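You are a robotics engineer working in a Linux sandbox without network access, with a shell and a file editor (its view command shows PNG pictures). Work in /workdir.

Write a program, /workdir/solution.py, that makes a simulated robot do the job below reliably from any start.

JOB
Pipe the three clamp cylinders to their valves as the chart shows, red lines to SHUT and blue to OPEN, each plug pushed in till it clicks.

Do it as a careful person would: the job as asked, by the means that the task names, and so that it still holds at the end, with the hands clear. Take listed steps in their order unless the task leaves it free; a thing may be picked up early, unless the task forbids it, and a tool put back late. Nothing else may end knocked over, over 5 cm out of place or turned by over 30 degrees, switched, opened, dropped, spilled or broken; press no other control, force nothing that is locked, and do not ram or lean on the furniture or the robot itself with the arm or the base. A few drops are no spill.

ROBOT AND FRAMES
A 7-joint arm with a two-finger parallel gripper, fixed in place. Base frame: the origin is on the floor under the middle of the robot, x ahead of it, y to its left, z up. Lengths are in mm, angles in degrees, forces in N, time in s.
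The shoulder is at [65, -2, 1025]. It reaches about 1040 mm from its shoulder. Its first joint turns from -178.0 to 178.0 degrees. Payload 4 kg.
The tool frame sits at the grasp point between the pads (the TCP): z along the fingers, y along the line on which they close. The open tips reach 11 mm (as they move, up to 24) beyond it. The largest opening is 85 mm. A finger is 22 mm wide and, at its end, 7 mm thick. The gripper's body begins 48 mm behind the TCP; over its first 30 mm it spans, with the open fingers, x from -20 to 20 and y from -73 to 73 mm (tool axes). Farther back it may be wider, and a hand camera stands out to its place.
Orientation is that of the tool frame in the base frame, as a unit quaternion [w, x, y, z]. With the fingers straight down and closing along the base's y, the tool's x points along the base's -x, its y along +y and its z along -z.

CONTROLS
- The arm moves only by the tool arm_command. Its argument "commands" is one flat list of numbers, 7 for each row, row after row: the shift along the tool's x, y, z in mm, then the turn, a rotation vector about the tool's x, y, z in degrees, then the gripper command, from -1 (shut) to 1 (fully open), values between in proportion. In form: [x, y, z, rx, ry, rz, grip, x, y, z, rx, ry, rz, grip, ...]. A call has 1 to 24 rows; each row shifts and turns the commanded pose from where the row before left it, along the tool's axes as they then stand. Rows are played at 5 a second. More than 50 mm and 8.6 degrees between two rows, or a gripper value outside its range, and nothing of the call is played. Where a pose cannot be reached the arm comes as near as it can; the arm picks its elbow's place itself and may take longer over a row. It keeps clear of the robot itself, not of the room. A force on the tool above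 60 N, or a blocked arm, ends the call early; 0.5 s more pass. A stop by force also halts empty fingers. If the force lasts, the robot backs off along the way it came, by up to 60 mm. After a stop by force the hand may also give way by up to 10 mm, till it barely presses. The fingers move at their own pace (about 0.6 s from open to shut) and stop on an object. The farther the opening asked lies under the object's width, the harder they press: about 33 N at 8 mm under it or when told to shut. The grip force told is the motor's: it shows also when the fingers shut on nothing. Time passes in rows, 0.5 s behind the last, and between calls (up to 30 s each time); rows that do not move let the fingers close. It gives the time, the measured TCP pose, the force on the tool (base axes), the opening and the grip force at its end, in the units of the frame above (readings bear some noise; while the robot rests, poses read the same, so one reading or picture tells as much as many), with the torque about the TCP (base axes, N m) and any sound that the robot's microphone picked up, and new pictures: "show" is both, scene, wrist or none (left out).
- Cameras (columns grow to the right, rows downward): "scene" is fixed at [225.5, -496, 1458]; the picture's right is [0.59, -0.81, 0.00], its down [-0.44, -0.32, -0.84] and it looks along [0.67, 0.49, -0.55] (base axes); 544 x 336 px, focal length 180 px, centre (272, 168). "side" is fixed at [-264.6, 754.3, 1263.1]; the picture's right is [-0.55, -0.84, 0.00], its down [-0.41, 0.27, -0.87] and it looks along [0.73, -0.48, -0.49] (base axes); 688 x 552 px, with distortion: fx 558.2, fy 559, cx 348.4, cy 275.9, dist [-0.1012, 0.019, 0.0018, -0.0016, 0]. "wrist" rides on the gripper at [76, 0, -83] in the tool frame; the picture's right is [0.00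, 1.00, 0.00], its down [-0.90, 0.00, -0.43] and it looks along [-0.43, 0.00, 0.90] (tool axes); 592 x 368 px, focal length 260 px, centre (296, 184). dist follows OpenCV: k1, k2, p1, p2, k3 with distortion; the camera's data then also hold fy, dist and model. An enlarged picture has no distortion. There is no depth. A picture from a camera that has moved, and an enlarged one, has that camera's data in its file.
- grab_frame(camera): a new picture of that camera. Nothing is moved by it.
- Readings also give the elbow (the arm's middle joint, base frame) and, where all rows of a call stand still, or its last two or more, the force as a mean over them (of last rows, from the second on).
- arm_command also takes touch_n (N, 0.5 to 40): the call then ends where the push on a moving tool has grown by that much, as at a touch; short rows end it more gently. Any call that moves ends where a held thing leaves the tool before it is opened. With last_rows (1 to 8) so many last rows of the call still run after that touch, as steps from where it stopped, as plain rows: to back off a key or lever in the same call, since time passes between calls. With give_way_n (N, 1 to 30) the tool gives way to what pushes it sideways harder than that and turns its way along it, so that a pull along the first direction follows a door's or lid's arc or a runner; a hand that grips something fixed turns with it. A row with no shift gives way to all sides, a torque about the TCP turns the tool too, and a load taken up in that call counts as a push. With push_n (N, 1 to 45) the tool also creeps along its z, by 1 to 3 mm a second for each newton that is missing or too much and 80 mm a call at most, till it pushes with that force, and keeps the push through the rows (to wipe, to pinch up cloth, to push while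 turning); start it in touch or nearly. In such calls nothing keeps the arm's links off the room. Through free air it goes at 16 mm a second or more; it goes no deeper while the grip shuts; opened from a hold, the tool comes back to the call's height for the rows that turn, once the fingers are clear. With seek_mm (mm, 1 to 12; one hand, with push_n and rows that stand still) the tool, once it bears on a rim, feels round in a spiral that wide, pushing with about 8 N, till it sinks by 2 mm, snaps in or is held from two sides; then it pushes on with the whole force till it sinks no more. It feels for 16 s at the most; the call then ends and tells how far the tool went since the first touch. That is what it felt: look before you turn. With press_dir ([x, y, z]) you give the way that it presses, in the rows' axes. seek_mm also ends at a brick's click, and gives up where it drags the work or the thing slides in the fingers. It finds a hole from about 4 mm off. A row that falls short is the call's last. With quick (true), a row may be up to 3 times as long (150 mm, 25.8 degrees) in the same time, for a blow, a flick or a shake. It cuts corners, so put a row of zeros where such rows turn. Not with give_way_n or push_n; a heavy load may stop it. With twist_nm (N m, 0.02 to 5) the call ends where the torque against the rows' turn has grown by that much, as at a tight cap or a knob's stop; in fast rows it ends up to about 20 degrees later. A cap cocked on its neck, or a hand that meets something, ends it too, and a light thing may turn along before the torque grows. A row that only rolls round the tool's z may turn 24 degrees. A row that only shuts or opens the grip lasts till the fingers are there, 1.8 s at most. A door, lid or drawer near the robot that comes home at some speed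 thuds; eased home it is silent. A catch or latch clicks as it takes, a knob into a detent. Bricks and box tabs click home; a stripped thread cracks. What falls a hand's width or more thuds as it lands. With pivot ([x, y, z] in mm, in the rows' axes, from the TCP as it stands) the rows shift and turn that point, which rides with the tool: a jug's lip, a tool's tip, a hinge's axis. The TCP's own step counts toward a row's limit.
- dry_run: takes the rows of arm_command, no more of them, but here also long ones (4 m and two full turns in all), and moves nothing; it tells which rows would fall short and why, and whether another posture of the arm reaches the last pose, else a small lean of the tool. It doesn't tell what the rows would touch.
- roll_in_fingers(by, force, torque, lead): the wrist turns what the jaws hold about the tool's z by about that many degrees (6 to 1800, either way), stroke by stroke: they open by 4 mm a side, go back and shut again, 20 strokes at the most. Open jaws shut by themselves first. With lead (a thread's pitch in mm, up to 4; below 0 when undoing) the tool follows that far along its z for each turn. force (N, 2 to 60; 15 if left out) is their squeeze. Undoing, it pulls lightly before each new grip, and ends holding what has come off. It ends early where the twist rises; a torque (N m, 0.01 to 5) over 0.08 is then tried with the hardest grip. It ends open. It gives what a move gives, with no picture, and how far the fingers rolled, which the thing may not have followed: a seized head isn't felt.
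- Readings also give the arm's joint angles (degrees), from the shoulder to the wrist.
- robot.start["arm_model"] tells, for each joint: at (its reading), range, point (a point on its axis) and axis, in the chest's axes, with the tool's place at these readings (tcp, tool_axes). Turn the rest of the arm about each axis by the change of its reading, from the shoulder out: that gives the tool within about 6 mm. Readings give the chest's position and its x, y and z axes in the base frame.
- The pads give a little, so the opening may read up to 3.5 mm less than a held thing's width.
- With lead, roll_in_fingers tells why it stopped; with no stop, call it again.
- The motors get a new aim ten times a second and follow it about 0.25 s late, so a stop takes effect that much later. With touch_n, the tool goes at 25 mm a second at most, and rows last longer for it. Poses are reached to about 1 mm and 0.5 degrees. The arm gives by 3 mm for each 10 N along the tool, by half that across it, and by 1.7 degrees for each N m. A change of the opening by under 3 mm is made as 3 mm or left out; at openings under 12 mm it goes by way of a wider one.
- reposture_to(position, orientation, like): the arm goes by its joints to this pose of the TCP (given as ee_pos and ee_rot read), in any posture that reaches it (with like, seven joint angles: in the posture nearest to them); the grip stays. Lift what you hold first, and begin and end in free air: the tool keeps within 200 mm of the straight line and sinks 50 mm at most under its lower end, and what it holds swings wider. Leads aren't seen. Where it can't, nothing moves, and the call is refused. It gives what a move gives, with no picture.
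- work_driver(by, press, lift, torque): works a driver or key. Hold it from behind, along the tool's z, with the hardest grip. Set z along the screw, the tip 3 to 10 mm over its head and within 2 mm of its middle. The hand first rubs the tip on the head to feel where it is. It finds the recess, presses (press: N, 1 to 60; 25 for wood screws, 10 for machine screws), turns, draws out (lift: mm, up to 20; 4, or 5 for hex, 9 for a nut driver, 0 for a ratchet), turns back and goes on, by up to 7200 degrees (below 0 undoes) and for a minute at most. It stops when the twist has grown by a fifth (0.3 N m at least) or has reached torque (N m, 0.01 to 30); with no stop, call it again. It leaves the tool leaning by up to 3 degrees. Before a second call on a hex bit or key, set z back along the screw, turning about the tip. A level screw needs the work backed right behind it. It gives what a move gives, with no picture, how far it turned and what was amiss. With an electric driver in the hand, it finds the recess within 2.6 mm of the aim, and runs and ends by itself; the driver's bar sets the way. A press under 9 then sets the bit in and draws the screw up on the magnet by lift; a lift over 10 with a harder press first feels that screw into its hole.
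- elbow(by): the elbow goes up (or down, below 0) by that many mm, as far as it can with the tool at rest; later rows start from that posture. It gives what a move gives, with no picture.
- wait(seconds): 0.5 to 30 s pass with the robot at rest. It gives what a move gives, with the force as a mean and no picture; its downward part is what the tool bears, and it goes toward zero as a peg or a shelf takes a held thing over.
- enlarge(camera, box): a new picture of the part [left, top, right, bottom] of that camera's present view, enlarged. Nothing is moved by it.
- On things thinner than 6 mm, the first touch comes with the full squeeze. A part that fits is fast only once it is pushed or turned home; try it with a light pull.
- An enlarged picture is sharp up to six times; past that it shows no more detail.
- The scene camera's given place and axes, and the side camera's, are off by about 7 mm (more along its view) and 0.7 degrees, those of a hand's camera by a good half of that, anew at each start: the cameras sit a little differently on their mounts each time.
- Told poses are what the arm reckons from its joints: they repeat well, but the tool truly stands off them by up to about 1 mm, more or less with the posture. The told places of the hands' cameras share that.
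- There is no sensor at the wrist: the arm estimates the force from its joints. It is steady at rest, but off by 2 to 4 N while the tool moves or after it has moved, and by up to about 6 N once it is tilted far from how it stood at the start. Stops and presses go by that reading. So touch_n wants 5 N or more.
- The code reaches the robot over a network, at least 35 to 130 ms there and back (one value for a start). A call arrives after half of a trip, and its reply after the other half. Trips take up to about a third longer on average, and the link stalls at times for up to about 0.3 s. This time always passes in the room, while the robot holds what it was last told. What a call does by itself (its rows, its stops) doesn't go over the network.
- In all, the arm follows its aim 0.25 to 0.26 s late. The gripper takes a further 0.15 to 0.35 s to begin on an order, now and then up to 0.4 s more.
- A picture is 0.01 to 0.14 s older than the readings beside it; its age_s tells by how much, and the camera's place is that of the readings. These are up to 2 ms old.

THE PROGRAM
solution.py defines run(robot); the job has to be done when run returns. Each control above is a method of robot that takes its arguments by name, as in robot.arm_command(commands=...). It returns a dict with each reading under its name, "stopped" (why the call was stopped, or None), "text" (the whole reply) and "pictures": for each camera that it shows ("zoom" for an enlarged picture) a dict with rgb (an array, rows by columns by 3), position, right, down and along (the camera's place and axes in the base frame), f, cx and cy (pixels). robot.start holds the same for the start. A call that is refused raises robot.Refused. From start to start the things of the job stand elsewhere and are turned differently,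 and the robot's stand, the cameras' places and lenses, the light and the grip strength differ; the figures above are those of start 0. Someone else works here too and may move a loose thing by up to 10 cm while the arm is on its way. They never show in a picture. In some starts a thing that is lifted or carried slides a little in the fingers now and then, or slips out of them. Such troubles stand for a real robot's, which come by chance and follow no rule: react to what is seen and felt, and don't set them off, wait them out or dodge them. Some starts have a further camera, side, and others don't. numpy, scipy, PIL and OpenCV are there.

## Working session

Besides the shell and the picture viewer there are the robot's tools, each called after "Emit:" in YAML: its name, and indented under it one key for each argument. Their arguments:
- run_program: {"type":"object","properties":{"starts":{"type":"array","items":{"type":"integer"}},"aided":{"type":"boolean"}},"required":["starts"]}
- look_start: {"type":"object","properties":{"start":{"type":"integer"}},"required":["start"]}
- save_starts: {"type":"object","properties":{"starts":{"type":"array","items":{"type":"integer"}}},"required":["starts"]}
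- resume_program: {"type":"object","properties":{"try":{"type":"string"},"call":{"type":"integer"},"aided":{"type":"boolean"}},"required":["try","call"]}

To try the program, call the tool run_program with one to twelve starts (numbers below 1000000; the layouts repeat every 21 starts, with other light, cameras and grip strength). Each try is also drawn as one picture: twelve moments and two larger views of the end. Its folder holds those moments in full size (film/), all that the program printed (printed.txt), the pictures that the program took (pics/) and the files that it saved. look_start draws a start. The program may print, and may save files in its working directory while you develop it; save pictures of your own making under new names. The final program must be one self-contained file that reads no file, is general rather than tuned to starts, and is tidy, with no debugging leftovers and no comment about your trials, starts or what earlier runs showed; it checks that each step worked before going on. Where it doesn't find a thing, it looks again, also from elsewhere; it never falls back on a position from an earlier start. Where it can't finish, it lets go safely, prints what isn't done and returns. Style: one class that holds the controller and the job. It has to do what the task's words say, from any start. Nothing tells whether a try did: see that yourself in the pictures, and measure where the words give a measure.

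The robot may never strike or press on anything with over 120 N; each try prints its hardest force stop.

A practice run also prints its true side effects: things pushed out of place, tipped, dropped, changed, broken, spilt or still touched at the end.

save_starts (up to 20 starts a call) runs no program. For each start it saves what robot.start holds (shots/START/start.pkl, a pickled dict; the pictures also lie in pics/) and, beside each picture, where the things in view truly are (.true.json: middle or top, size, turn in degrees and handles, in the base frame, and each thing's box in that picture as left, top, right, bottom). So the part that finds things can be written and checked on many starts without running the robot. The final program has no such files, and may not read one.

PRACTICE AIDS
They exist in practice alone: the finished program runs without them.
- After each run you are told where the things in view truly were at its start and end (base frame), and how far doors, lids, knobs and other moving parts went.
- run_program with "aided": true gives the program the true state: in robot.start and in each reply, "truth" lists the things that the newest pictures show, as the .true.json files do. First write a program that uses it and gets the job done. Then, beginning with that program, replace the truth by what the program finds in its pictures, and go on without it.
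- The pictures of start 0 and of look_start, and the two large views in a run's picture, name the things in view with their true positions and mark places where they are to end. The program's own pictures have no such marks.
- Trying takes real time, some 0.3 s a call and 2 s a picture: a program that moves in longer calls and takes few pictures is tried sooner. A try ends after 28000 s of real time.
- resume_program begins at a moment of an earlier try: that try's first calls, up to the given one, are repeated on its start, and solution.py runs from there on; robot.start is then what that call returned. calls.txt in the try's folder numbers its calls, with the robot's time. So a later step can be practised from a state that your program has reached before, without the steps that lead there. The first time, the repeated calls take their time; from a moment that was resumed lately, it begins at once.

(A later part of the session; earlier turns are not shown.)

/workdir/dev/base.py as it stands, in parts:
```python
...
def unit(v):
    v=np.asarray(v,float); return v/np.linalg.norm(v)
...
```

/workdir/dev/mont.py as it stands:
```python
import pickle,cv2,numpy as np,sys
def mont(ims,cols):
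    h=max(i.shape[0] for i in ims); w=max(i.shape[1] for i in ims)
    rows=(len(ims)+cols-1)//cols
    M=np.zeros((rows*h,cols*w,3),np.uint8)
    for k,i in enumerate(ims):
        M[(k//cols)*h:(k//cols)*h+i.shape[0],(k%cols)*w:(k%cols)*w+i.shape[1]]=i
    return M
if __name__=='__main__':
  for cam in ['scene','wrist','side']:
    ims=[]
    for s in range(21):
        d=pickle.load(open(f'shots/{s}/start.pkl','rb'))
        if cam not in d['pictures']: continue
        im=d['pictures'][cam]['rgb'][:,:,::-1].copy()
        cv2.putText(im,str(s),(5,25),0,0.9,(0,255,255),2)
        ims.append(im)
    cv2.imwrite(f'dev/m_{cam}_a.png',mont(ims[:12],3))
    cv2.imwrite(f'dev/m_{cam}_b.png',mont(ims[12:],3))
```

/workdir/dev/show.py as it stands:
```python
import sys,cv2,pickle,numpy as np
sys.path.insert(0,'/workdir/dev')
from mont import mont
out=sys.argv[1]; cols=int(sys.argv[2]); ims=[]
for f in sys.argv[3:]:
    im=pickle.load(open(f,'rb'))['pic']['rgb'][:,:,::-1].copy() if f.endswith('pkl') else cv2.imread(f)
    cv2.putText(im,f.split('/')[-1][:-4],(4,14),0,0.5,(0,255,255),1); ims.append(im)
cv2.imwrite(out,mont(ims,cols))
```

View /workdir/dev/v.png

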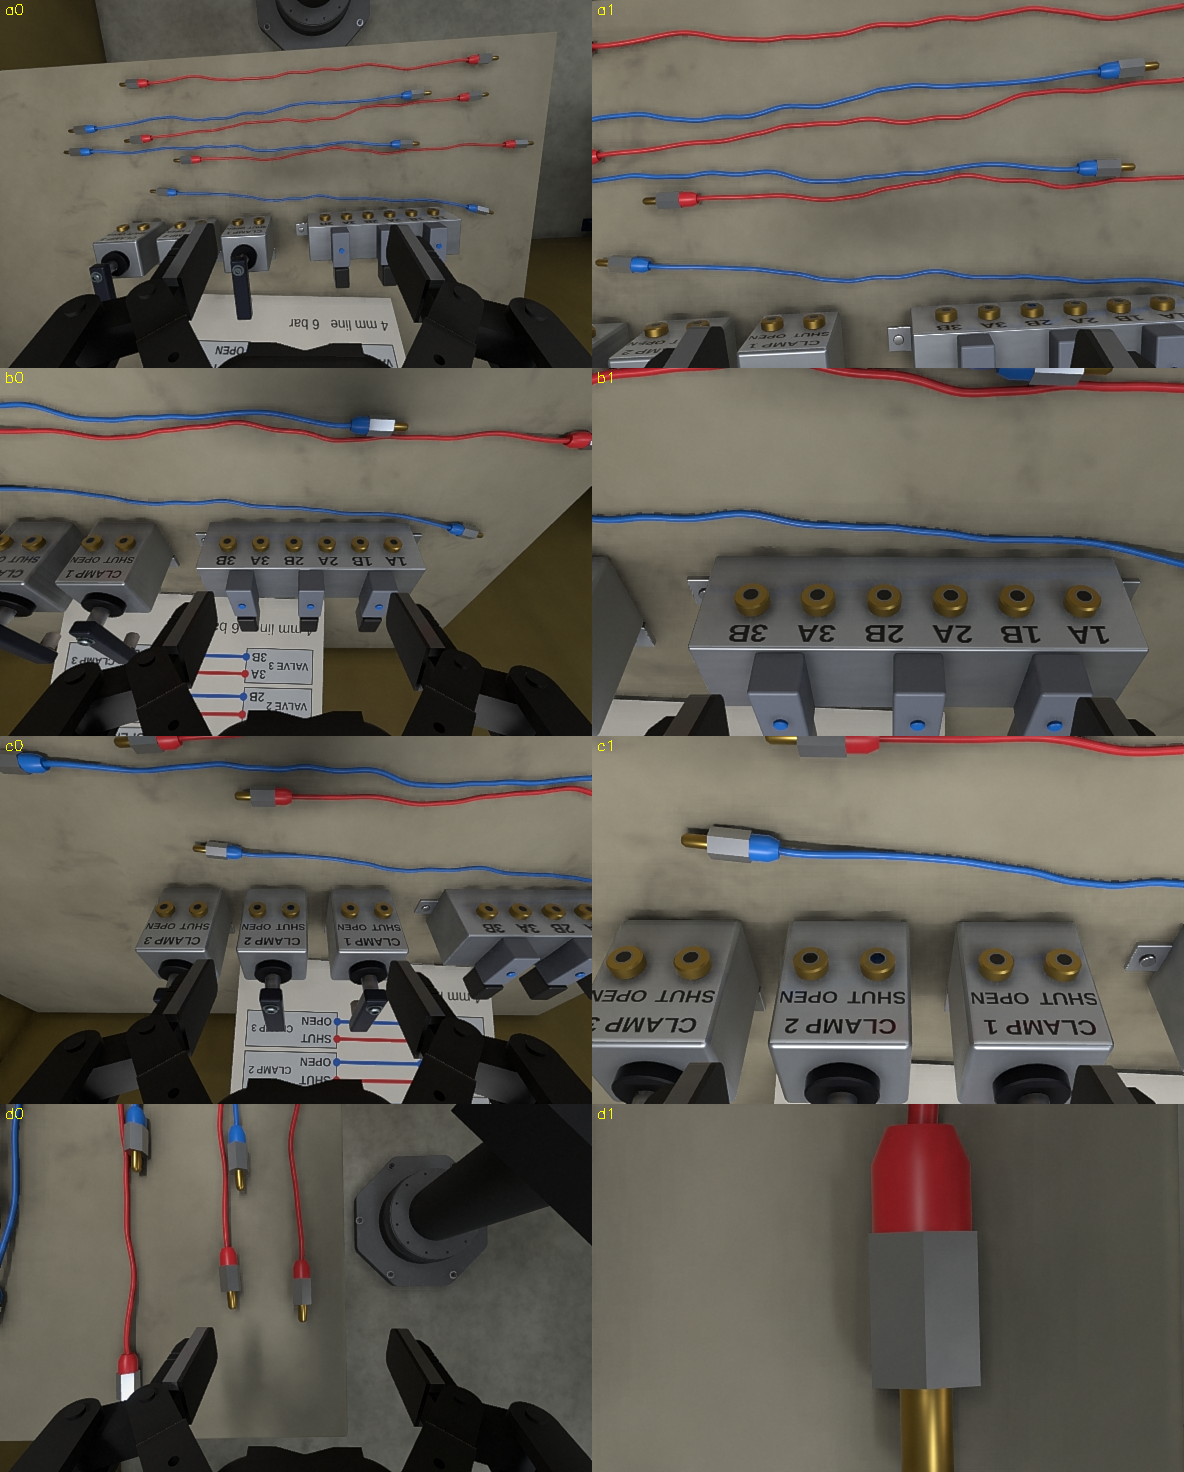

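```bash
cd /workdir; cat > dev/t1.py <<'E'
import pickle,numpy as np,cv2
from base import *
np.set_printoptions(suppress=True,precision=2,linewidth=200)
for s in range(40):
    d=pickle.load(open(f'/workdir/shots/{s}/start.pkl','rb'))
    w,x,y,z=d['ee_rot'];R=Rot.from_quat([x,y,z,w]).as_matrix();p=d['pictures']['wrist']
    print(s,R.T@(p['position']-d['ee_pos']),R.T@p['along'],R.T@p['right'],p['f'],p['cx'],p['cy'],p['rgb'].shape,p.get('dist'),d['pictures']['scene']['rgb'].shape,d['pictures']['scene'].get('dist'),d['arm_model']['point'][0])
E
cd dev; python3 t1.py
```

```text
0 [ 75.7   0.6 -84.1] [-0.43 -0.    0.9 ] [-0.  1.  0.] 260.2 296.0 184.0 (368, 592, 3) None (336, 544, 3) None [60.0, 0.0, -128.4]
1 [ 76.6    0.35 -85.3 ] [-0.43 -0.    0.9 ] [0. 1. 0.] 260.2 296.0 184.0 (368, 592, 3) None (336, 544, 3) None [60.0, 0.0, -128.4]
2 [ 77.    0.9 -85.4] [-0.43 -0.    0.9 ] [0. 1. 0.] 260.2 296.0 184.0 (368, 592, 3) None (336, 544, 3) None [60.0, 0.0, -128.4]
3 [ 76.53  -0.8  -85.35] [-0.43  0.    0.9 ] [-0.  1. -0.] 260.2 296.0 184.0 (368, 592, 3) None (336, 544, 3) None [60.0, 0.0, -128.4]
4 [ 76.    -0.25 -85.7 ] [-0.43 -0.    0.9 ] [-0.  1.  0.] 260.2 296.0 184.0 (368, 592, 3) None (336, 544, 3) None [60.0, 0.0, -128.4]
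5 [ 77.1  -0.3 -85.3] [-0.43 -0.    0.9 ] [0. 1. 0.] 260.2 296.0 184.0 (368, 592, 3) None (336, 544, 3) None [60.0, 0.0, -128.4]
6 [ 76.03  -0.2  -85.65] [-0.43 -0.    0.9 ] [-0.  1.  0.] 260.2 296.0 184.0 (368, 592, 3) None (336, 544, 3) None [60.0, 0.0, -128.4]
7 [ 76.2  -0.3 -85.2] [-0.43  0.    0.9 ] [-0.  1. -0.] 260.2 296.0 184.0 (368, 592, 3) None (336, 544, 3) None [60.0, 0.0, -128.4]
8 [ 77.1   -0.55 -85.4 ] [-0.43  0.    0.9 ] [ 0.  1. -0.] 260.2 296.0 184.0 (368, 592, 3) None (336, 544, 3) None [60.0, 0.0, -128.4]
9 [ 76.8   0.4 -85.3] [-0.43  0.    0.9 ] [0. 1. 0.] 260.2 296.0 184.0 (368, 592, 3) None (336, 544, 3) None [60.0, 0.0, -128.4]
10 [ 75.7  -0.1 -85.9] [-0.43 -0.    0.9 ] [-0.  1. -0.] 260.2 296.0 184.0 (368, 592, 3) None (336, 544, 3) None [60.0, 0.0, -128.4]
11 [ 76.5   0.6 -85.4] [-0.43 -0.    0.9 ] [-0.  1.  0.] 260.2 296.0 184.0 (368, 592, 3) None (336, 544, 3) None [60.0, 0.0, -128.4]
12 [ 76.5    0.15 -85.5 ] [-0.43 -0.    0.9 ] [0. 1. 0.] 260.2 296.0 184.0 (368, 592, 3) None (336, 544, 3) None [60.0, 0.0, -128.4]
13 [ 76.37   0.35 -85.25] [-0.43  0.    0.9 ] [0. 1. 0.] 260.2 296.0 184.0 (368, 592, 3) None (336, 544, 3) None [60.0, 0.0, -128.4]
14 [ 76.4    0.55 -85.1 ] [-0.43  0.    0.9 ] [-0.  1. -0.] 260.2 296.0 184.0 (368, 592, 3) None (336, 544, 3) None [60.0, 0.0, -128.4]
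15 [ 76.73  -0.75 -85.95] [-0.43 -0.    0.9 ] [0. 1. 0.] 260.2 296.0 184.0 (368, 592, 3) None (336, 544, 3) None [60.0, 0.0, -128.4]
16 [ 77.1   0.4 -85.4] [-0.43 -0.    0.9 ] [-0.  1. -0.] 260.2 296.0 184.0 (368, 592, 3) None (336, 544, 3) None [60.0, 0.0, -128.4]
17 [ 77.53   0.   -85.76] [-0.43 -0.    0.9 ] [0. 1. 0.] 260.2 296.0 184.0 (368, 592, 3) None (336, 544, 3) None [60.0, 0.0, -128.4]
18 [ 76.6   0.9 -85.3] [-0.43  0.    0.9 ] [ 0.  1. -0.] 260.2 296.0 184.0 (368, 592, 3) None (336, 544, 3) None [60.0, 0.0, -128.4]
19 [ 76.8   0.5 -85.6] [-0.43 -0.    0.9 ] [0. 1. 0.] 260.2 296.0 184.0 (368, 592, 3) None (336, 544, 3) None [60.0, 0.0, -128.4]
20 [ 77.4   0.9 -85.6] [-0.43 -0.    0.9 ] [0. 1. 0.] 260.2 296.0 184.0 (368, 592, 3) None (336, 544, 3) None [60.0, 0.0, -128.4]
21 [ 77.1    0.57 -85.5 ] [-0.43  0.    0.9 ] [-0.  1. -0.] 260.2 296.0 184.0 (368, 592, 3) None (336, 544, 3) None [60.0, 0.0, -128.4]
22 [ 76.7   -0.95 -85.8 ] [-0.43  0.    0.9 ] [ 0.  1. -0.] 260.2 296.0 184.0 (368, 592, 3) None (336, 544, 3) None [60.0, 0.0, -128.4]
23 [ 76.4   0.9 -84.5] [-0.43 -0.    0.9 ] [0. 1. 0.] 260.2 296.0 184.0 (368, 592, 3) None (336, 544, 3) None [60.0, 0.0, -128.4]
24 [ 77.2   -0.73 -86.1 ] [-0.43  0.    0.9 ] [-0.  1. -0.] 260.2 296.0 184.0 (368, 592, 3) None (336, 544, 3) None [60.0, 0.0, -128.4]
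25 [ 77.4   -0.23 -85.7 ] [-0.43 -0.    0.9 ] [-0.  1.  0.] 260.2 296.0 184.0 (368, 592, 3) None (336, 544, 3) None [60.0, 0.0, -128.4]
26 [ 76.9    0.47 -85.5 ] [-0.43 -0.    0.9 ] [-0.  1.  0.] 260.2 296.0 184.0 (368, 592, 3) None (336, 544, 3) None [60.0, 0.0, -128.4]
27 [ 76.4  -0.5 -85.5] [-0.43 -0.    0.9 ] [-0.  1.  0.] 260.2 296.0 184.0 (368, 592, 3) None (336, 544, 3) None [60.0, 0.0, -128.4]
28 [ 76.7  -0.6 -85.6] [-0.43 -0.    0.9 ] [-0.  1.  0.] 260.2 296.0 184.0 (368, 592, 3) None (336, 544, 3) None [60.0, 0.0, -128.4]
29 [ 77.6    0.16 -85.7 ] [-0.43  0.    0.9 ] [-0.  1. -0.] 260.2 296.0 184.0 (368, 592, 3) None (336, 544, 3) None [60.0, 0.0, -128.4]
30 [ 76.5   0.6 -85.2] [-0.43  0.    0.9 ] [ 0.  1. -0.] 260.2 296.0 184.0 (368, 592, 3) None (336, 544, 3) None [60.0, 0.0, -128.4]
31 [ 77.4  -0.9 -85.7] [-0.43  0.    0.9 ] [-0.  1. -0.] 260.2 296.0 184.0 (368, 592, 3) None (336, 544, 3) None [60.0, 0.0, -128.4]
32 [ 76.93  -0.65 -85.35] [-0.43  0.    0.9 ] [ 0.  1. -0.] 260.2 296.0 184.0 (368, 592, 3) None (336, 544, 3) None [60.0, 0.0, -128.4]
33 [ 76.87  -0.82 -85.04] [-0.43  0.    0.9 ] [-0.  1. -0.] 260.2 296.0 184.0 (368, 592, 3) None (336, 544, 3) None [60.0, 0.0, -128.4]
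34 [ 77.6   0.1 -85.6] [-0.43  0.    0.9 ] [0. 1. 0.] 260.2 296.0 184.0 (368, 592, 3) None (336, 544, 3) None [60.0, 0.0, -128.4]
35 [ 76.8    0.67 -85.4 ] [-0.43  0.    0.9 ] [-0.  1. -0.] 260.2 296.0 184.0 (368, 592, 3) None (336, 544, 3) None [60.0, 0.0, -128.4]
36 [ 76.3   0.7 -85.4] [-0.43  0.    0.9 ] [-0.  1. -0.] 260.2 296.0 184.0 (368, 592, 3) None (336, 544, 3) None [60.0, 0.0, -128.4]
37 [ 75.73  -0.1  -85.65] [-0.43 -0.    0.9 ] [-0.  1.  0.] 260.2 296.0 184.0 (368, 592, 3) None (336, 544, 3) None [60.0, 0.0, -128.4]
38 [ 77.1   0.7 -85.1] [-0.43 -0.    0.9 ] [0. 1. 0.] 260.2 296.0 184.0 (368, 592, 3) None (336, 544, 3) None [60.0, 0.0, -128.4]
39 [ 77.    1.  -85.7] [-0.43  0.    0.9 ] [ 0.  1. -0.] 260.2 296.0 184.0 (368, 592, 3) None (336, 544, 3) None [60.0, 0.0, -128.4]
```

```bash
cd /workdir/dev; cat > t2.py <<'E'
import pickle,numpy as np,cv2
from base import *
np.set_printoptions(suppress=True,precision=1,linewidth=200)
L=lambda n:pickle.load(open(f'/workdir/runs/003_start0/{n}.pkl','rb'))['pic']
def ray(p,x,y): return np.array(p['position']),unit(p['along']+p['right']*(x-p['cx'])/p['f']+p['down']*(y-p['cy'])/p['f'])
def tri(rs):
    A=sum(np.eye(3)-np.outer(d,d) for o,d in rs); b=sum((np.eye(3)-np.outer(d,d))@o for o,d in rs); return np.linalg.solve(A,b)
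a,b,c=L('a1'),L('b1'),L('c1')
u=unit([1,1,0]); v=unit([-1,1,0]); C=np.array([425,286,740.]);W=np.array([u,v,[0,0,1]])
for pa,pb in [((946,310),(751,594)),((988,309),(817,594)),((1032,306),(884,594)),((1075,304),(950,595)),((1118,301),(1016,596)),((1161,299),(1082,597))]:
    print(W@(tri([ray(a,pa[0]-592,pa[1]),ray(b,pb[0]-592,pb[1]-368)])-C))
for pa,pb in [((814,318),(1064,959)),((771,319),(996,959)),((698,322),(876,958)),((655,325),(809,958))]:
    print(W@(tri([ray(a,pa[0]-592,pa[1]),ray(c,pb[0]-592,pb[1]-736)])-C))
E
python3 t2.py; python3 -c "
import cv2
im=cv2.imread('/workdir/shots/7/pics/000_side.png')[0:330,400:688]; im2=cv2.imread('/workdir/shots/17/pics/000_side.png')[0:330,130:418]
import numpy as np
m=np.hstack([im,im2]); m=(255*(m/255.)**0.55).astype('uint8')
cv2.imwrite('v.png',cv2.resize(m,None,fx=2,fy=2,interpolation=cv2.INTER_CUBIC))"
```

```text
[161.5  57.7  37.3]
[162.8  92.4  36.4]
[161.7 128.1  37.7]
[161.7 162.9  38.6]
[160.6 197.1  40.4]
[160.8 231.5  41.1]
[162.6 -55.2  37. ]
[160.8 -91.2  38.4]
[ 159.4 -153.    38.8]
[ 158.7 -187.9   40.3]
```

View /workdir/dev/v.png

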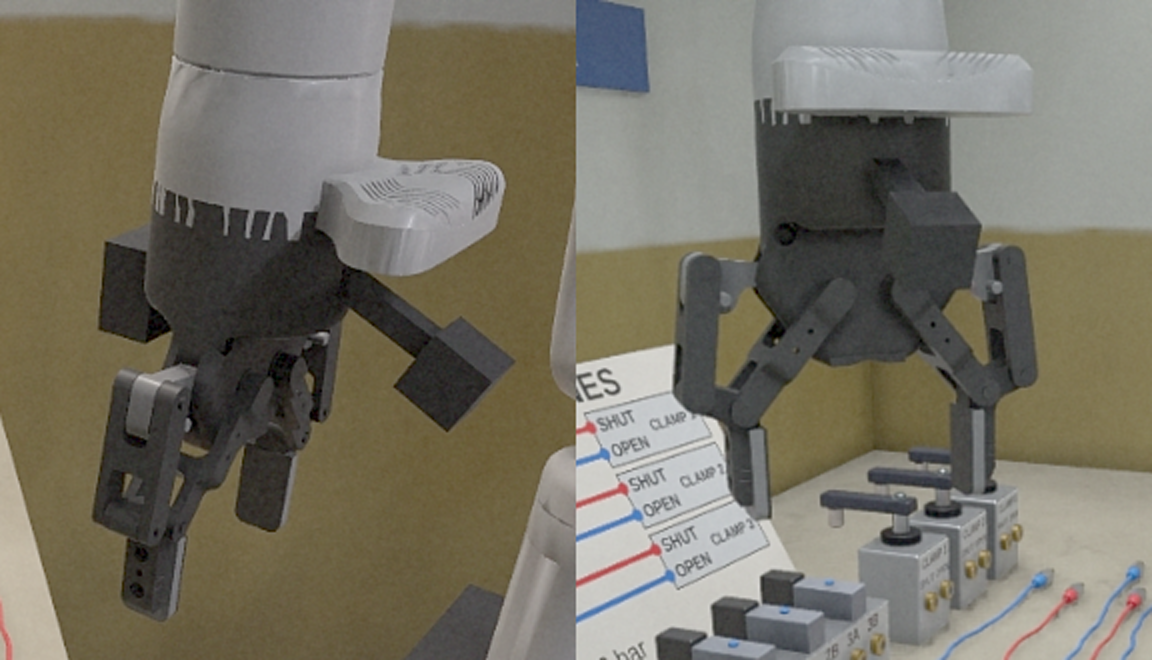

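```bash
cd /workdir; cat > dev/base.py <<'E'
import numpy as np, pickle, cv2
from scipy.spatial.transform import Rotation as Rot
from scipy.optimize import least_squares
np.set_printoptions(suppress=True,precision=1,linewidth=200)
Z=np.array([0,0,1.])
def unit(v):
    v=np.asarray(v,float); return v/np.linalg.norm(v)
def head(yaw): return np.array([np.cos(np.radians(yaw)),np.sin(np.radians(yaw)),0])
def tool_rot(yaw,tilt):
    h=head(yaw); t=np.radians(tilt)
    z=-Z*np.cos(t)+h*np.sin(t); x=h*np.cos(t)+Z*np.sin(t)
    return np.column_stack([x,np.cross(z,x),z])
class Arm:
    def __init__(s,st):
        m=st['arm_model']; s.at=np.array(m['at']); s.rng=np.array(m['range']); s.pt=np.array(m['point'])+st['chest position']
        s.ax=np.array(m['axis']); s.ax/=np.linalg.norm(s.ax,axis=1)[:,None]; s.tcp=np.array(m['tcp'])+st['chest position']; s.R=np.array(m['tool_axes']).T
    def fk(s,q):
        R=np.eye(3);t=np.zeros(3)
        for a,p,d in zip(s.ax,s.pt,np.radians(q-s.at)):
            Q=Rot.from_rotvec(a*d).as_matrix(); t=t+R@(p-Q@p); R=R@Q
        return R@s.tcp+t,R@s.R
    def ik(s,p,R,q0=None):
        az=np.degrees(np.arctan2(p[1],p[0]-60))
        if q0 is None:
            h=np.degrees(np.arctan2(R[1,0],R[0,0]))
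            q0=np.array([az,35,0,90,0,55,(h-az+180)%360-180.])
        def f(q):
            P,Q=s.fk(q); return np.r_[P-p,Rot.from_matrix(R.T@Q).as_rotvec()*300,q[2]*0.01]
        r=least_squares(f,np.clip(q0,s.rng[:,0]+1,s.rng[:,1]-1),bounds=s.rng.T)
        return r.x,np.linalg.norm(r.fun[:6])
class B:
    def __init__(s,robot):
        s.r=robot; s.last=robot.start; s.g=1.0; s.n=0
        if 'arm_model' in robot.start: s.arm=Arm(robot.start)
    @property
    def pos(s): return np.array(s.last['ee_pos'],float)
    @property
    def rot(s):
        w,x,y,z=s.last['ee_rot']; return Rot.from_quat([x,y,z,w]).as_matrix()
    def rows(s,p,R,g,step=30,turn=7):
        p0,R0=s.pos,s.rot
        rv=Rot.from_matrix(R0.T@R).as_rotvec()
        n=max(1,int(np.ceil(max(np.linalg.norm(p-p0)/step,np.degrees(np.linalg.norm(rv))/turn))))
        out=[];Rc=R0
        for i in range(n):
            out.append(list(Rc.T@(p-p0)/n)+list(np.degrees(rv)/n)+[g])
            Rc=Rc@Rot.from_rotvec(rv/n).as_matrix()
        return out
    def log(s,tag,p=None,R=None):
        l=s.last
        extra=[x for x in l['text'].split('\n') if x.split(':')[0] not in ('clock','ee_pos','ee_rot','wrist_force','moment','grip_width','gripper_force','joint angles','elbow','chest position','chest axes',"joints allow a turn about the tool's z of")]
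        print(tag,s.pos,'err',None if p is None else s.pos-p,None if R is None else round(np.degrees(Rot.from_matrix(R.T@s.rot).magnitude()),2),'F',l['wrist_force'],'w',l['grip_width'],l['gripper_force'],'t',l['clock'],np.round(l['joint angles']).astype(int),l['stopped'] or '',extra or '')
    def move(s,p,R=None,g=None,step=30,turn=7,still=0,**kw):
        if g is not None: s.g=g
        if R is None: R=s.rot
        rows=s.rows(np.array(p,float),R,s.g,step,turn)+[[0]*6+[s.g]]*still
        for i in range(0,len(rows),24):
            s.last=s.r.arm_command(commands=[float(v) for r in rows[i:i+24] for v in r],**kw)
            if s.last['stopped']: break
        s.log('move',p,R)
        return s.last
    def grip(s,w):
        s.g=max(-1,w/85*2-1); s.last=s.r.arm_command(commands=[0]*6+[s.g]); s.log('grip')
    def repo(s,p,R):
        q,e=s.arm.ik(p,R); x,y,z,w=Rot.from_matrix(R).as_quat()
        s.last=s.r.reposture_to(position=[float(v) for v in p],orientation=[w,x,y,z],like=[float(v) for v in q]); print('like',q,e); s.log('repo',p,R)
    def grab(s,name,cam='wrist',box=None):
        r=s.r.grab_frame(camera=cam) if box is None else s.r.enlarge(camera=cam,box=[int(v) for v in box])
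        p=list(r['pictures'].values())[0]
        pickle.dump(dict(pic=p,pos=s.pos,rot=s.rot,truth=r.get('truth')),open(name+'.pkl','wb'))
        return p
    def ext(s,name,P,cam='side',half=57):
        c=s.r.start['pictures'][cam]; d=P-c['position']; x=c['cx']+c['f']*(d@c['right'])/(d@c['along']); y=c['cy']+c['f']*(d@c['down'])/(d@c['along'])
        return s.grab(name,cam,[x-half,y-half*.8,x+half,y+half*.8])
E
cat dev/base.py > solution.py; cat >> solution.py <<'E'
def run(robot):
    b=B(robot)
    u=unit([1,1,0]); v=unit([-1,1,0]); c=np.array([425,286,740.])
    CAM=np.array([76,0,-84.])
    R=tool_rot(45,25); b.repo(c+Z*420-R@CAM,R); b.grab('a0')
    R=tool_rot(45,42); b.move(c+Z*200+u*10+v*140-R@CAM,R); b.grab('b0'); b.grab('b1',box=[148,0,444,184])
    P=np.array([194,604,747.]); yaw=134
    R=tool_rot(yaw,30); G=P+head(yaw)*0-R[:,2]*22
    b.move(G+Z*100,R,g=-0.3); b.grab('c0')
    b.move(G+Z*20,R); b.grab('c1')
    b.move(G-Z*15,R,step=3,touch_n=6); b.ext('c2',P)
    b.move(b.pos+Z*4,R); b.grip(0); b.grab('c3'); b.ext('c4',P)
    b.move(b.pos+Z*60,R); b.grab('d0'); b.grab('d1',box=[246,190,346,290]); b.ext('d2',b.pos); b.grab('d3','side')
    port=c+u*161+v*231.5+Z*39
    R=tool_rot(45,30); 
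    b.move(port-u*60-R[:,2]*22+Z*30,R); b.grab('e0'); b.grab('e1','side')
    b.move(port-u*35-R[:,2]*22,R); b.grab('f0'); b.grab('f1',box=[222,130,370,260]); b.ext('f2',port)
E
```

```text
(no output)
```

Emit:
run_program:
  starts: [0]
  aided: true

```text
start 0: the program ran to its end; ended at 24 s after 27 calls; force stops 0; side effects: al red3 a is still touched; picture: runs/004_start0/film.png
truly, at the start (base frame, mm): red air line middle [348.0, 256.0, 743.0]; red air plug middle [146.0, 456.0, 747.0], turned 45.0 degrees; red air plug middle [550.0, 55.0, 747.0], turned 45.0 degrees; red air line middle [407.0, 300.0, 743.0]; red air plug middle [193.0, 488.0, 747.0], turned 49.0 degrees; red air plug middle [621.0, 112.0, 747.0], turned 49.0 degrees; red air line middle [394.0, 401.0, 743.0]; red air plug middle [194.0, 604.0, 747.0], turned 44.0 degrees; red air plug middle [593.0, 197.0, 747.0], turned 44.0 degrees; blue air line middle [462.0, 223.0, 743.0]; blue air plug middle [253.0, 416.0, 747.0], turned 47.0 degrees; blue air plug middle [672.0, 30.0, 747.0], turned 47.0 degrees; blue air line middle [516.0, 253.0, 743.0]; blue air plug middle [321.0, 461.0, 747.0], turned 43.0 degrees; blue air plug middle [710.0, 45.0, 747.0], turned 43.0 degrees; blue air line middle [487.0, 421.0, 743.0]
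truly, at the end (base frame, mm): red air line middle [348.0, 256.0, 743.0]; red air plug middle [146.0, 456.0, 747.0], turned 45.0 degrees; red air plug middle [550.0, 55.0, 747.0], turned 45.0 degrees; red air line middle [407.0, 300.0, 743.0]; red air plug middle [193.0, 488.0, 747.0], turned 49.0 degrees; red air plug middle [621.0, 112.0, 747.0], turned 49.0 degrees; red air line middle [432.0, 361.0, 749.0]; red air plug middle [350.0, 539.0, 774.0], turned -44.0 degrees; red air plug middle [618.0, 169.0, 747.0], turned 32.0 degrees; blue air line middle [462.0, 223.0, 743.0]; blue air plug middle [253.0, 416.0, 747.0], turned 47.0 degrees; blue air plug middle [672.0, 30.0, 747.0], turned 47.0 degrees; blue air line middle [515.0, 252.0, 743.0]; blue air plug middle [320.0, 460.0, 747.0], turned 40.0 degrees; blue air plug middle [710.0, 45.0, 747.0], turned 43.0 degrees; blue air line middle [487.0, 421.0, 743.0]
like [ 34.    1.1  -0.  110.   -6.6  44.5  14.7] 7.002582335024612e-13
repo [ 401.3  262.1 1051.4] err [-0.1 -0.3 -0.4] 0.04 F [-1.0, -1.0, -0.9] w 85.3 0.0 t 5.4 [ 52   1  18 111  -7  44  15]  
move [332.5 392.2 827. ] err [-0.4  0.3  0.3] 0.31 F [-2.7, 0.5, -1.3] w 85.3 0.1 t 7.9 [ 67  35   6 139 -16 -35  -2]  
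move [200.8 595.6 866.2] err [-0.8 -0.5  0.1] 0.23 F [0.5, 2.5, 0.4] w 30.0 0.2 t 11.5 [ 33  62 -64  81  36  48  43]  
move [200.5 596.2 785.6] err [-1.1  0.1 -0.5] 0.31 F [-1.3, 1.9, 0.2] w 30.0 0.0 t 12.8 [ 34  68 -59  84  40  40  43]  
move [202.5 596.3 765.9] err [ 0.9  0.2 14.8] 0.37 F [-0.6, 2.3, 2.1] w 30.0 0.1 t 15.4 [ 34  70 -58  84  40  38  44] stopped in row 10: the force on the tool changed by as much as was asked; the commanded pose now lies on the row's line, as far along as the tool got ["stopped in row 10: the force on the tool changed by as much as was asked; the commanded pose now lies on the row's line, as far along as the tool got"]
move [202.2 596.2 770.1] err [-0.3 -0.1  0.2] 0.35 F [-2.3, 1.8, -0.6] w 30.0 0.0 t 16.3 [ 34  69 -58  84  40  38  43]  
grip [202.3 596.4 769.7] err None None F [-2.2, 2.3, -0.4] w 16.0 33.0 t 17.5 [ 34  69 -58  84  40  38  43]  ['mean force: [-2.27, 2.26, -0.43]']
move [202.8 595.7 829.6] err [ 0.5 -0.7 -0.1] 0.18 F [-0.9, 3.4, -2.2] w 16.0 32.9 t 18.7 [ 33  64 -61  83  37  44  44]  
move [324.5 514.3 828.3] err [-0.4  1.   0.2] 0.58 F [0.2, 1.0, -1.7] w 16.0 32.6 t 22.4 [ 81  38  18 109  11   6 -36]  
move [341.8 530.6 797. ] err [-0.8 -0.4 -1.1] 0.53 F [0.1, 2.0, 0.2] w 16.0 32.0 t 23.9 [ 78  44  15 105  11   5 -34]
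```

```bash
cd /workdir/runs/004_start0; python3 ../../dev/show.py ../../dev/v.png 3 a0.pkl b0.pkl b1.pkl c0.pkl c1.pkl c3.pkl d0.pkl d1.pkl e0.pkl f0.pkl f1.pkl;  python3 ../../dev/show.py ../../dev/w.png 3 c2.pkl c4.pkl d2.pkl d3.pkl e1.pkl f2.pkl
```

```text
(no output)
```

View /workdir/dev/v.png

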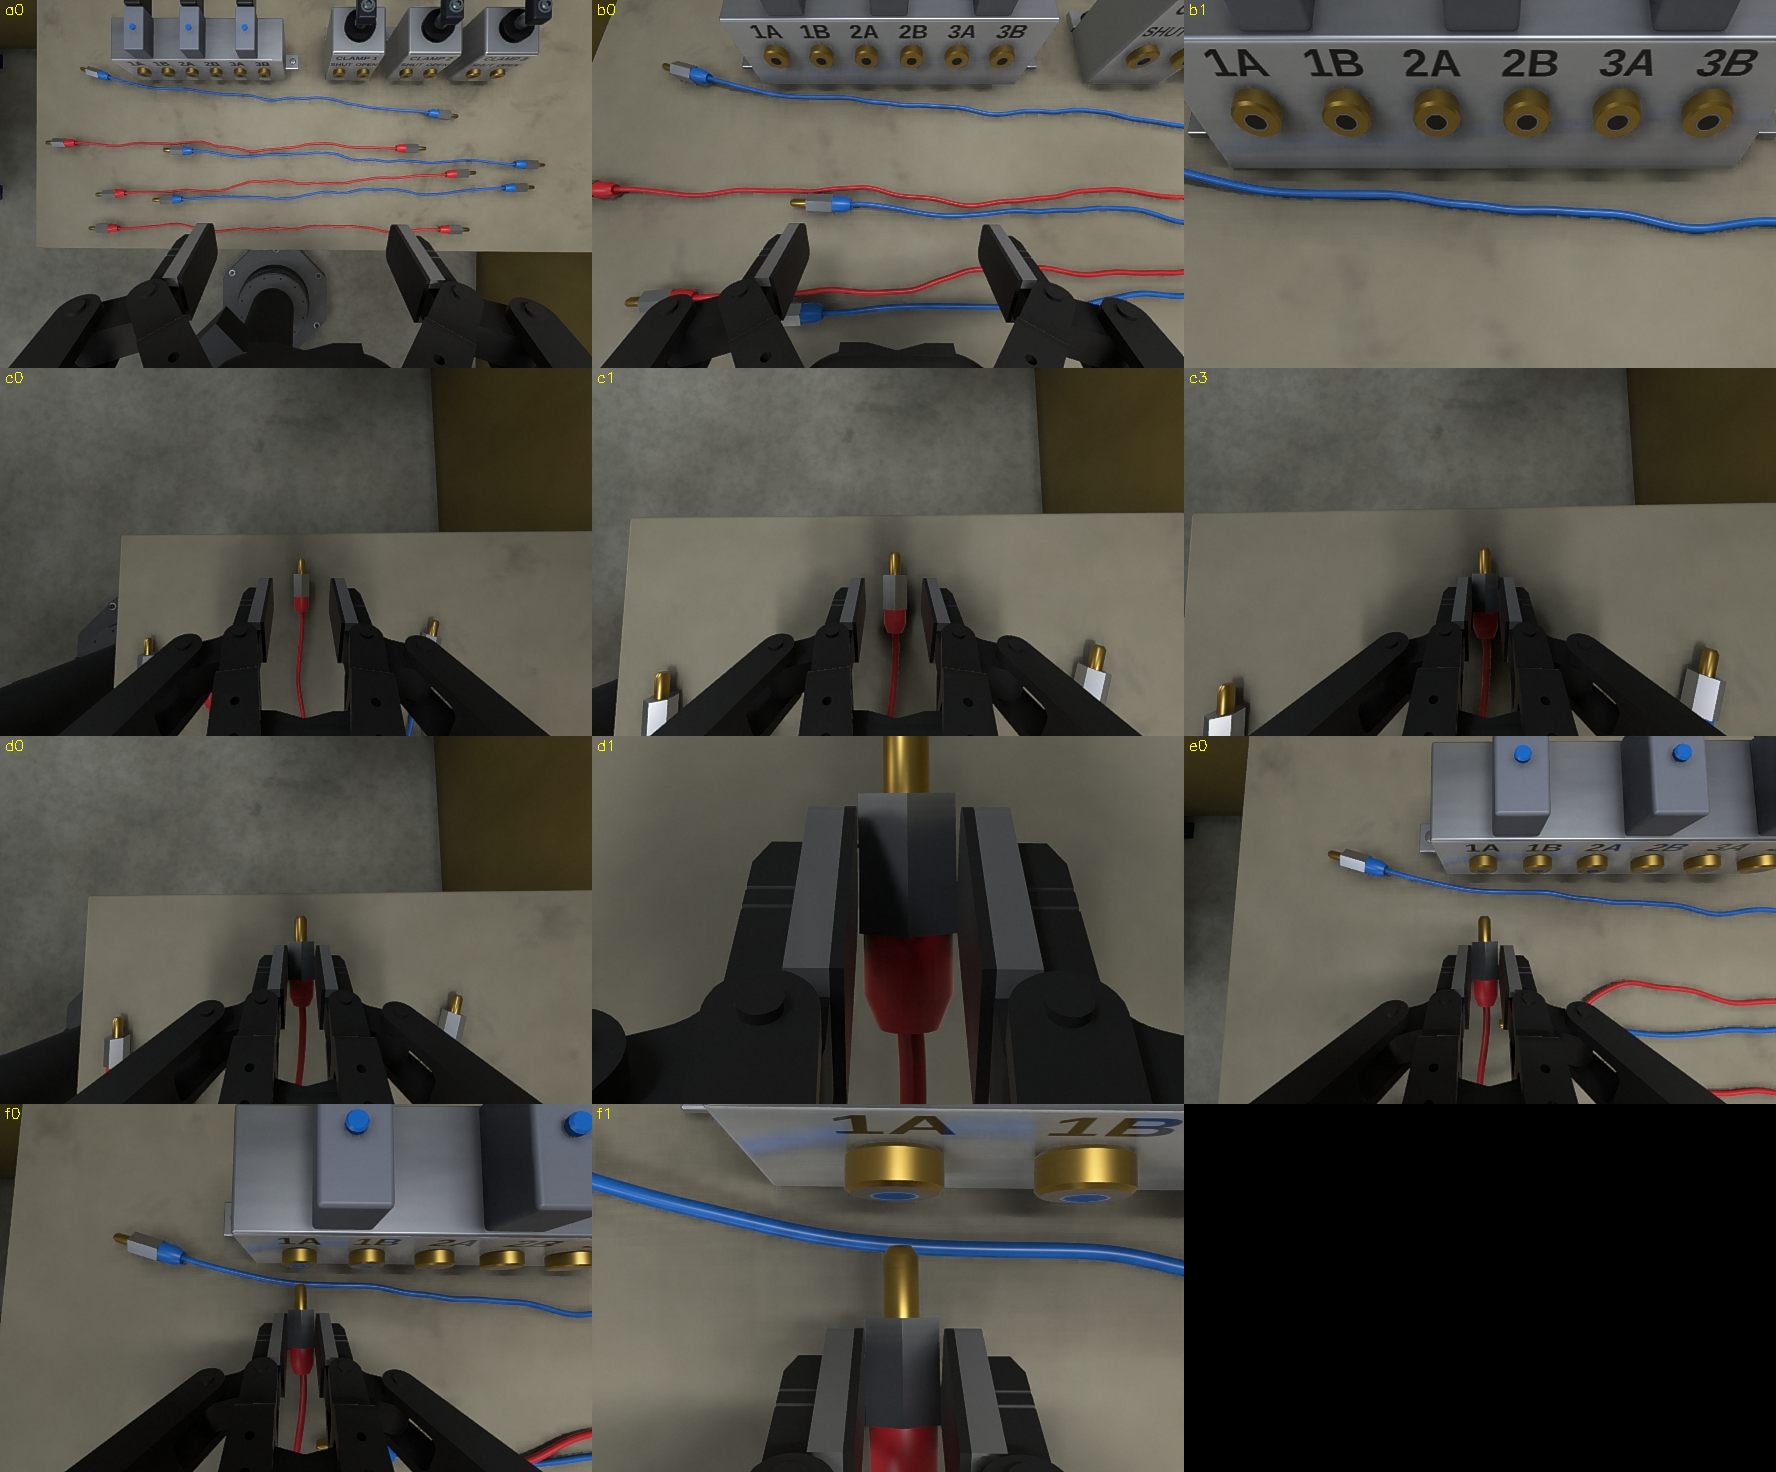

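View /workdir/dev/w.png

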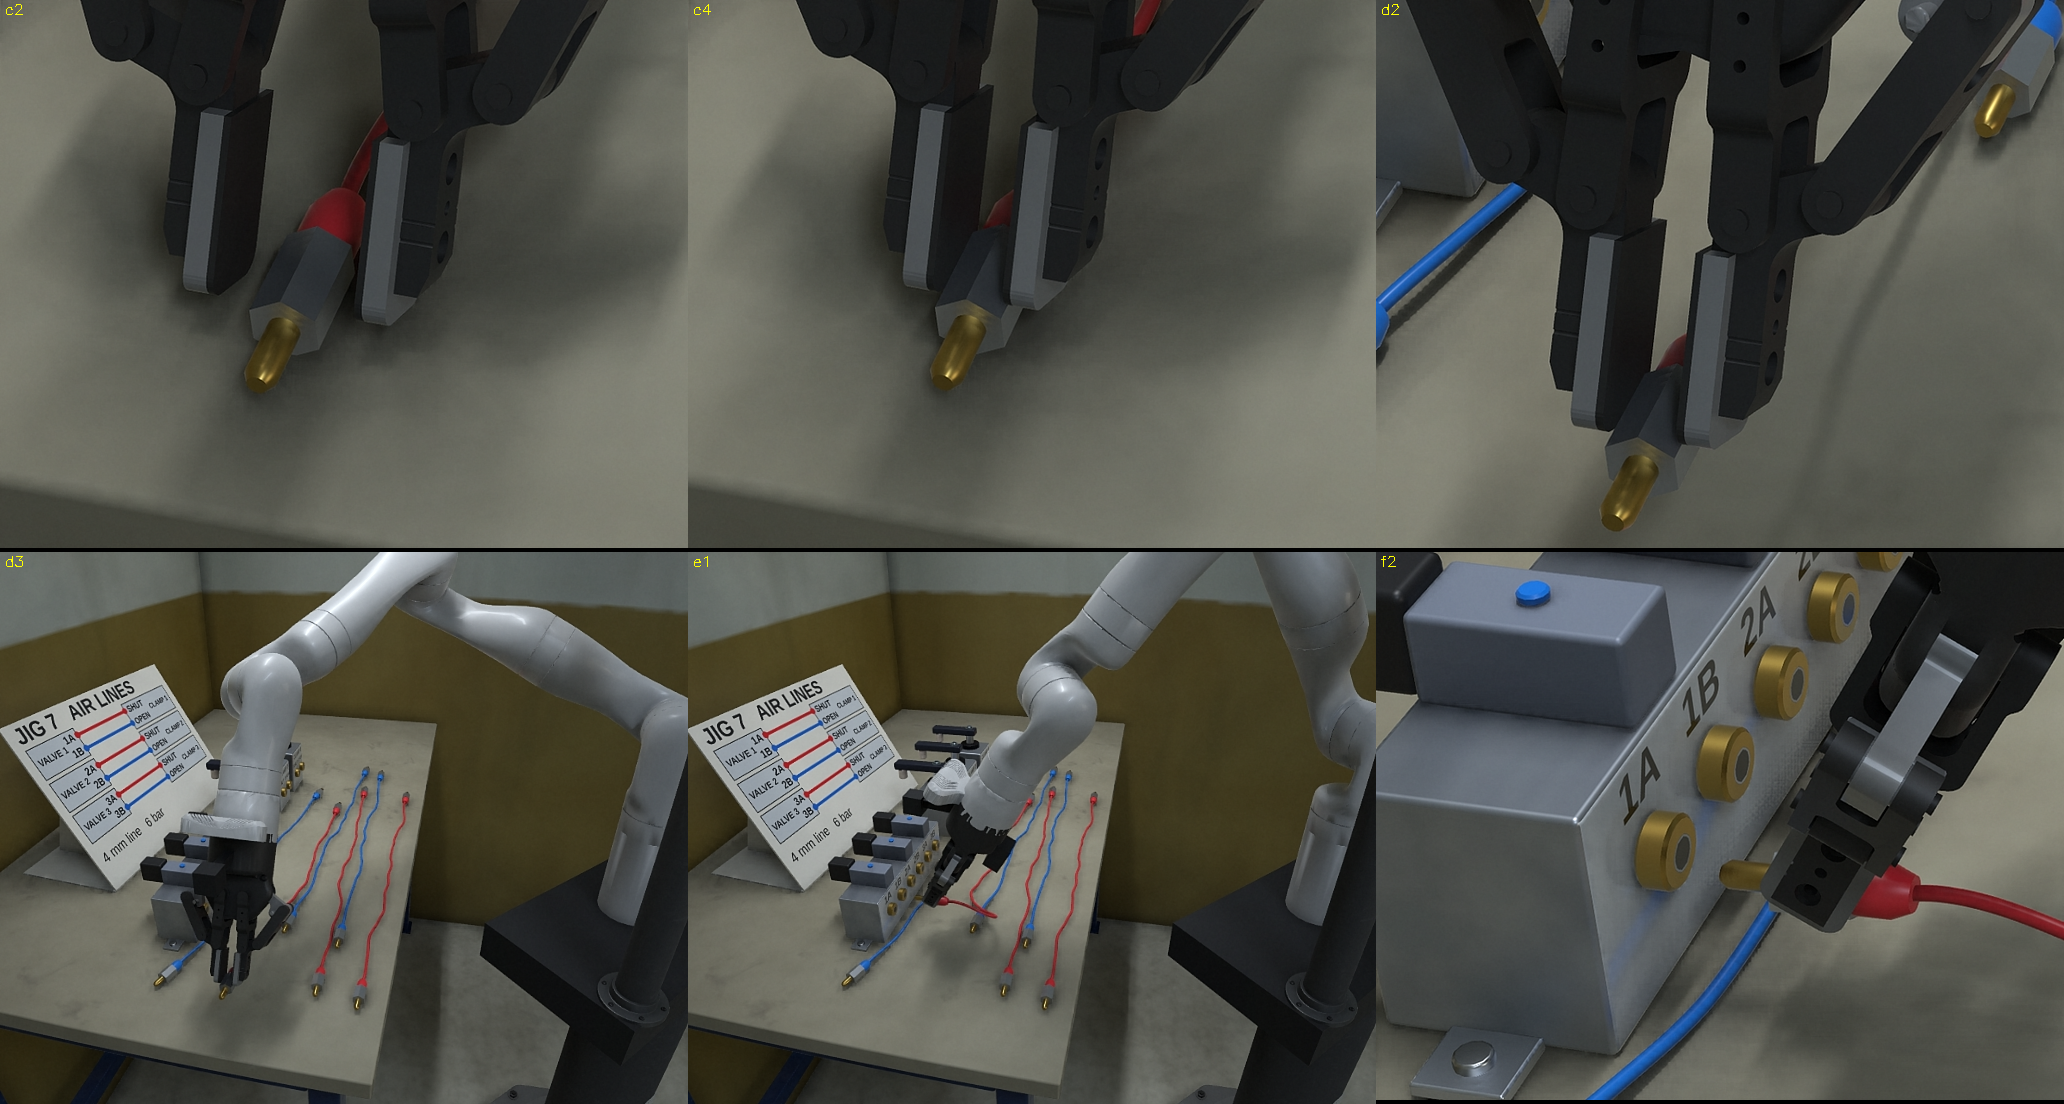

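```bash
cd /workdir; cat runs/004_start0/calls.txt | tail -5; cat dev/base.py > solution.py; cat >> solution.py <<'E'
def run(robot):
    b=B(robot); b.g=-1; b.last=robot.arm_command(commands=[0]*6+[-1]); b.log('s')
    u=unit([1,1,0]); v=unit([-1,1,0]); c=np.array([425,286,740.])
    R=tool_rot(45,30); p=b.pos+Z*3+v*1
    b.move(p+u*5,R,still=2)
    for k in range(8,36,2):
        r=b.move(p+u*k,R,still=2)
        if k in (12,16): b.grab(f'g{k}',box=[222,130,370,260])
        if 'click' in r['text'] or np.linalg.norm(r['wrist_force'])>35: print(r['text'],list(r)); break
    print([t for t in b.r.grab_frame(camera='wrist')['truth'] if 'plug' in t['name']][:3])
    b.grab('h0',box=[222,130,370,260]); b.grab('h1','side',[160,310,280,400])
    b.move(b.pos-u*2,R,still=2)
    b.move(b.pos-u*2,R,still=2)
    b.grip(24); b.grab('h2',box=[222,130,370,260]); b.move(b.pos-R[:,2]*60,R); b.grab('h3'); b.grab('h4','side',[160,310,280,400])
E
```

```text
23 22.6 s grab_frame
24 23.9 s arm_command
25 24.0 s grab_frame
26 24.1 s enlarge
27 24.2 s enlarge
```

Emit:
resume_program:
  try: "runs/004_start0"
  call: 24
  aided: true

```text
start 0: the program ran to its end; ended at 47 s after 26 calls; force stops 0; side effects: none; picture: runs/005_start0/film.png
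truly, at the start (base frame, mm): red air line middle [348.0, 256.0, 743.0]; red air plug middle [146.0, 456.0, 747.0], turned 45.0 degrees; red air plug middle [550.0, 55.0, 747.0], turned 45.0 degrees; red air line middle [407.0, 300.0, 743.0]; red air plug middle [193.0, 488.0, 747.0], turned 49.0 degrees; red air plug middle [621.0, 112.0, 747.0], turned 49.0 degrees; red air line middle [394.0, 401.0, 743.0]; red air plug middle [194.0, 604.0, 747.0], turned 44.0 degrees; red air plug middle [593.0, 197.0, 747.0], turned 44.0 degrees; blue air line middle [462.0, 223.0, 743.0]; blue air plug middle [253.0, 416.0, 747.0], turned 47.0 degrees; blue air plug middle [672.0, 30.0, 747.0], turned 47.0 degrees; blue air line middle [516.0, 253.0, 743.0]; blue air plug middle [321.0, 461.0, 747.0], turned 43.0 degrees; blue air plug middle [710.0, 45.0, 747.0], turned 43.0 degrees; blue air line middle [487.0, 421.0, 743.0]
truly, at the end (base frame, mm): red air line middle [348.0, 256.0, 743.0]; red air plug middle [146.0, 456.0, 747.0], turned 45.0 degrees; red air plug middle [550.0, 55.0, 747.0], turned 45.0 degrees; red air line middle [407.0, 300.0, 743.0]; red air plug middle [193.0, 488.0, 747.0], turned 49.0 degrees; red air plug middle [621.0, 112.0, 747.0], turned 49.0 degrees; red air line middle [433.0, 363.0, 744.0]; red air plug middle [351.0, 552.0, 747.0], turned -44.0 degrees; red air plug middle [619.0, 168.0, 747.0], turned 29.0 degrees; blue air line middle [462.0, 223.0, 743.0]; blue air plug middle [253.0, 416.0, 747.0], turned 47.0 degrees; blue air plug middle [672.0, 30.0, 747.0], turned 47.0 degrees; blue air line middle [515.0, 252.0, 743.0]; blue air plug middle [320.0, 460.0, 747.0], turned 42.0 degrees; blue air plug middle [710.0, 45.0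, 747.0], turned 43.0 degrees; blue air line middle [488.0, 421.0, 743.0]
6  0.2  1.4] 0.4 F [-12.9, -10.9, 1.3] w 14.1 32.8 t 35.6 [ 76  45  14 101  11   8 -34]  ['mean force: [-12.81, -11.04, 1.4]']
move [357.6 547.4 799. ] err [-1.  -0.6 -0.7] 0.23 F [-14.7, -11.4, 1.9] w 14.1 33.0 t 36.8 [ 75  45  14 100  11   8 -33]  ['mean force: [-14.87, -11.44, 1.91]']
move [358.  548.  798.7] err [-2.  -1.4 -1. ] 0.64 F [-16.6, -13.3, 1.1] w 14.1 32.3 t 38.0 [ 75  45  14 100  11   9 -33]  ['mean force: [-16.45, -13.14, 1.05]']
move [358.2 547.9 798.6] err [-3.2 -2.9 -1.1] 0.5 F [-22.1, -19.1, 3.2] w 14.1 33.1 t 39.2 [ 75  45  13 100  11   8 -33]  ['mean force: [-22.08, -18.94, 3.17]']
move [358.2 548.1 798.7] err [-4.6 -4.1 -1. ] 1.14 F [-27.6, -23.7, 6.0] w 14.1 32.6 t 40.4 [ 75  45  13  99  11  10 -33]  ['mean force: [-27.7, -23.91, 6.01]']
clock: 40.4
ee_pos: [358.2, 548.1, 798.7]
ee_rot: [-0.093, 0.893, 0.373, 0.232]
wrist_force: [-27.6, -23.7, 6.0]
mean force: [-27.7, -23.91, 6.01]
moment: [-0.31, 0.24, 0.33]
grip_width: 14.1
gripper_force: 32.6
joint angles: [74.8, 45.3, 13.0, 99.2, 11.1, 9.6, -32.9]
elbow: [143.8, 287.9, 1319.9]
joints allow a turn about the tool's z of: [220.0, -260.0]
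chest position: [-0.7, -0.5, 1024.8]
chest axes: [[1.0, 0.0, 0.0007], [0.0, 1.0, 0.0007], [-0.0007, -0.0007, 1.0]] ['stopped', 'text', 'clock', 'ee_pos', 'ee_rot', 'wrist_force', 'mean force', 'moment', 'grip_width', 'gripper_force', 'joint angles', 'elbow', "joints allow a turn about the tool's z of", 'chest position', 'chest axes', 'truth', 'pictures']
[{'name': 'red air plug', 'centre': [146.0, 456.0, 747.0], 'size': [16.0, 14.0, 48.0], 'yaw': 45.0, 'tilt': 90, 'foot_top_z': [736.0, 757.0]}, {'name': 'red air plug', 'centre': [550.0, 55.0, 747.0], 'size': [16.0, 14.0, 48.0], 'yaw': 45.0, 'tilt': 90, 'foot_top_z': [736.0, 757.0]}, {'name': 'red air plug', 'centre': [193.0, 488.0, 747.0], 'size': [16.0, 14.0, 48.0], 'yaw': 49.0, 'tilt': 90, 'foot_top_z': [736.0, 757.0]}]
move [357.8 547.7 797.8] err [ 1.   1.  -0.9] 0.59 F [-25.1, -22.1, 2.9] w 14.1 32.6 t 41.9 [ 76  45  15 101  11   6 -34]  ['mean force: [-25.24, -22.37, 2.97]']
move [357.9 547.7 797.8] err [1.5 1.4 0. ] 0.51 F [-24.0, -19.5, 1.8] w 14.1 33.1 t 43.1 [ 76  45  14 101  11   6 -34]  ['mean force: [-23.94, -19.55, 1.69]']
grip [358.1 547.6 798.3] err None None F [0.3, -1.3, -2.2] w 23.9 0.0 t 45.1 [ 76  45  14 101  11   6 -34]  ['mean force: [-0.11, -1.79, -2.15]']
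move [351.7 535.8 854.2] err [14.8  9.4  3.9] 2.47 F [0.0, 0.7, 0.3] w 23.9 0.0 t 46.3 [ 79  38  17 104  11  10 -34]
```

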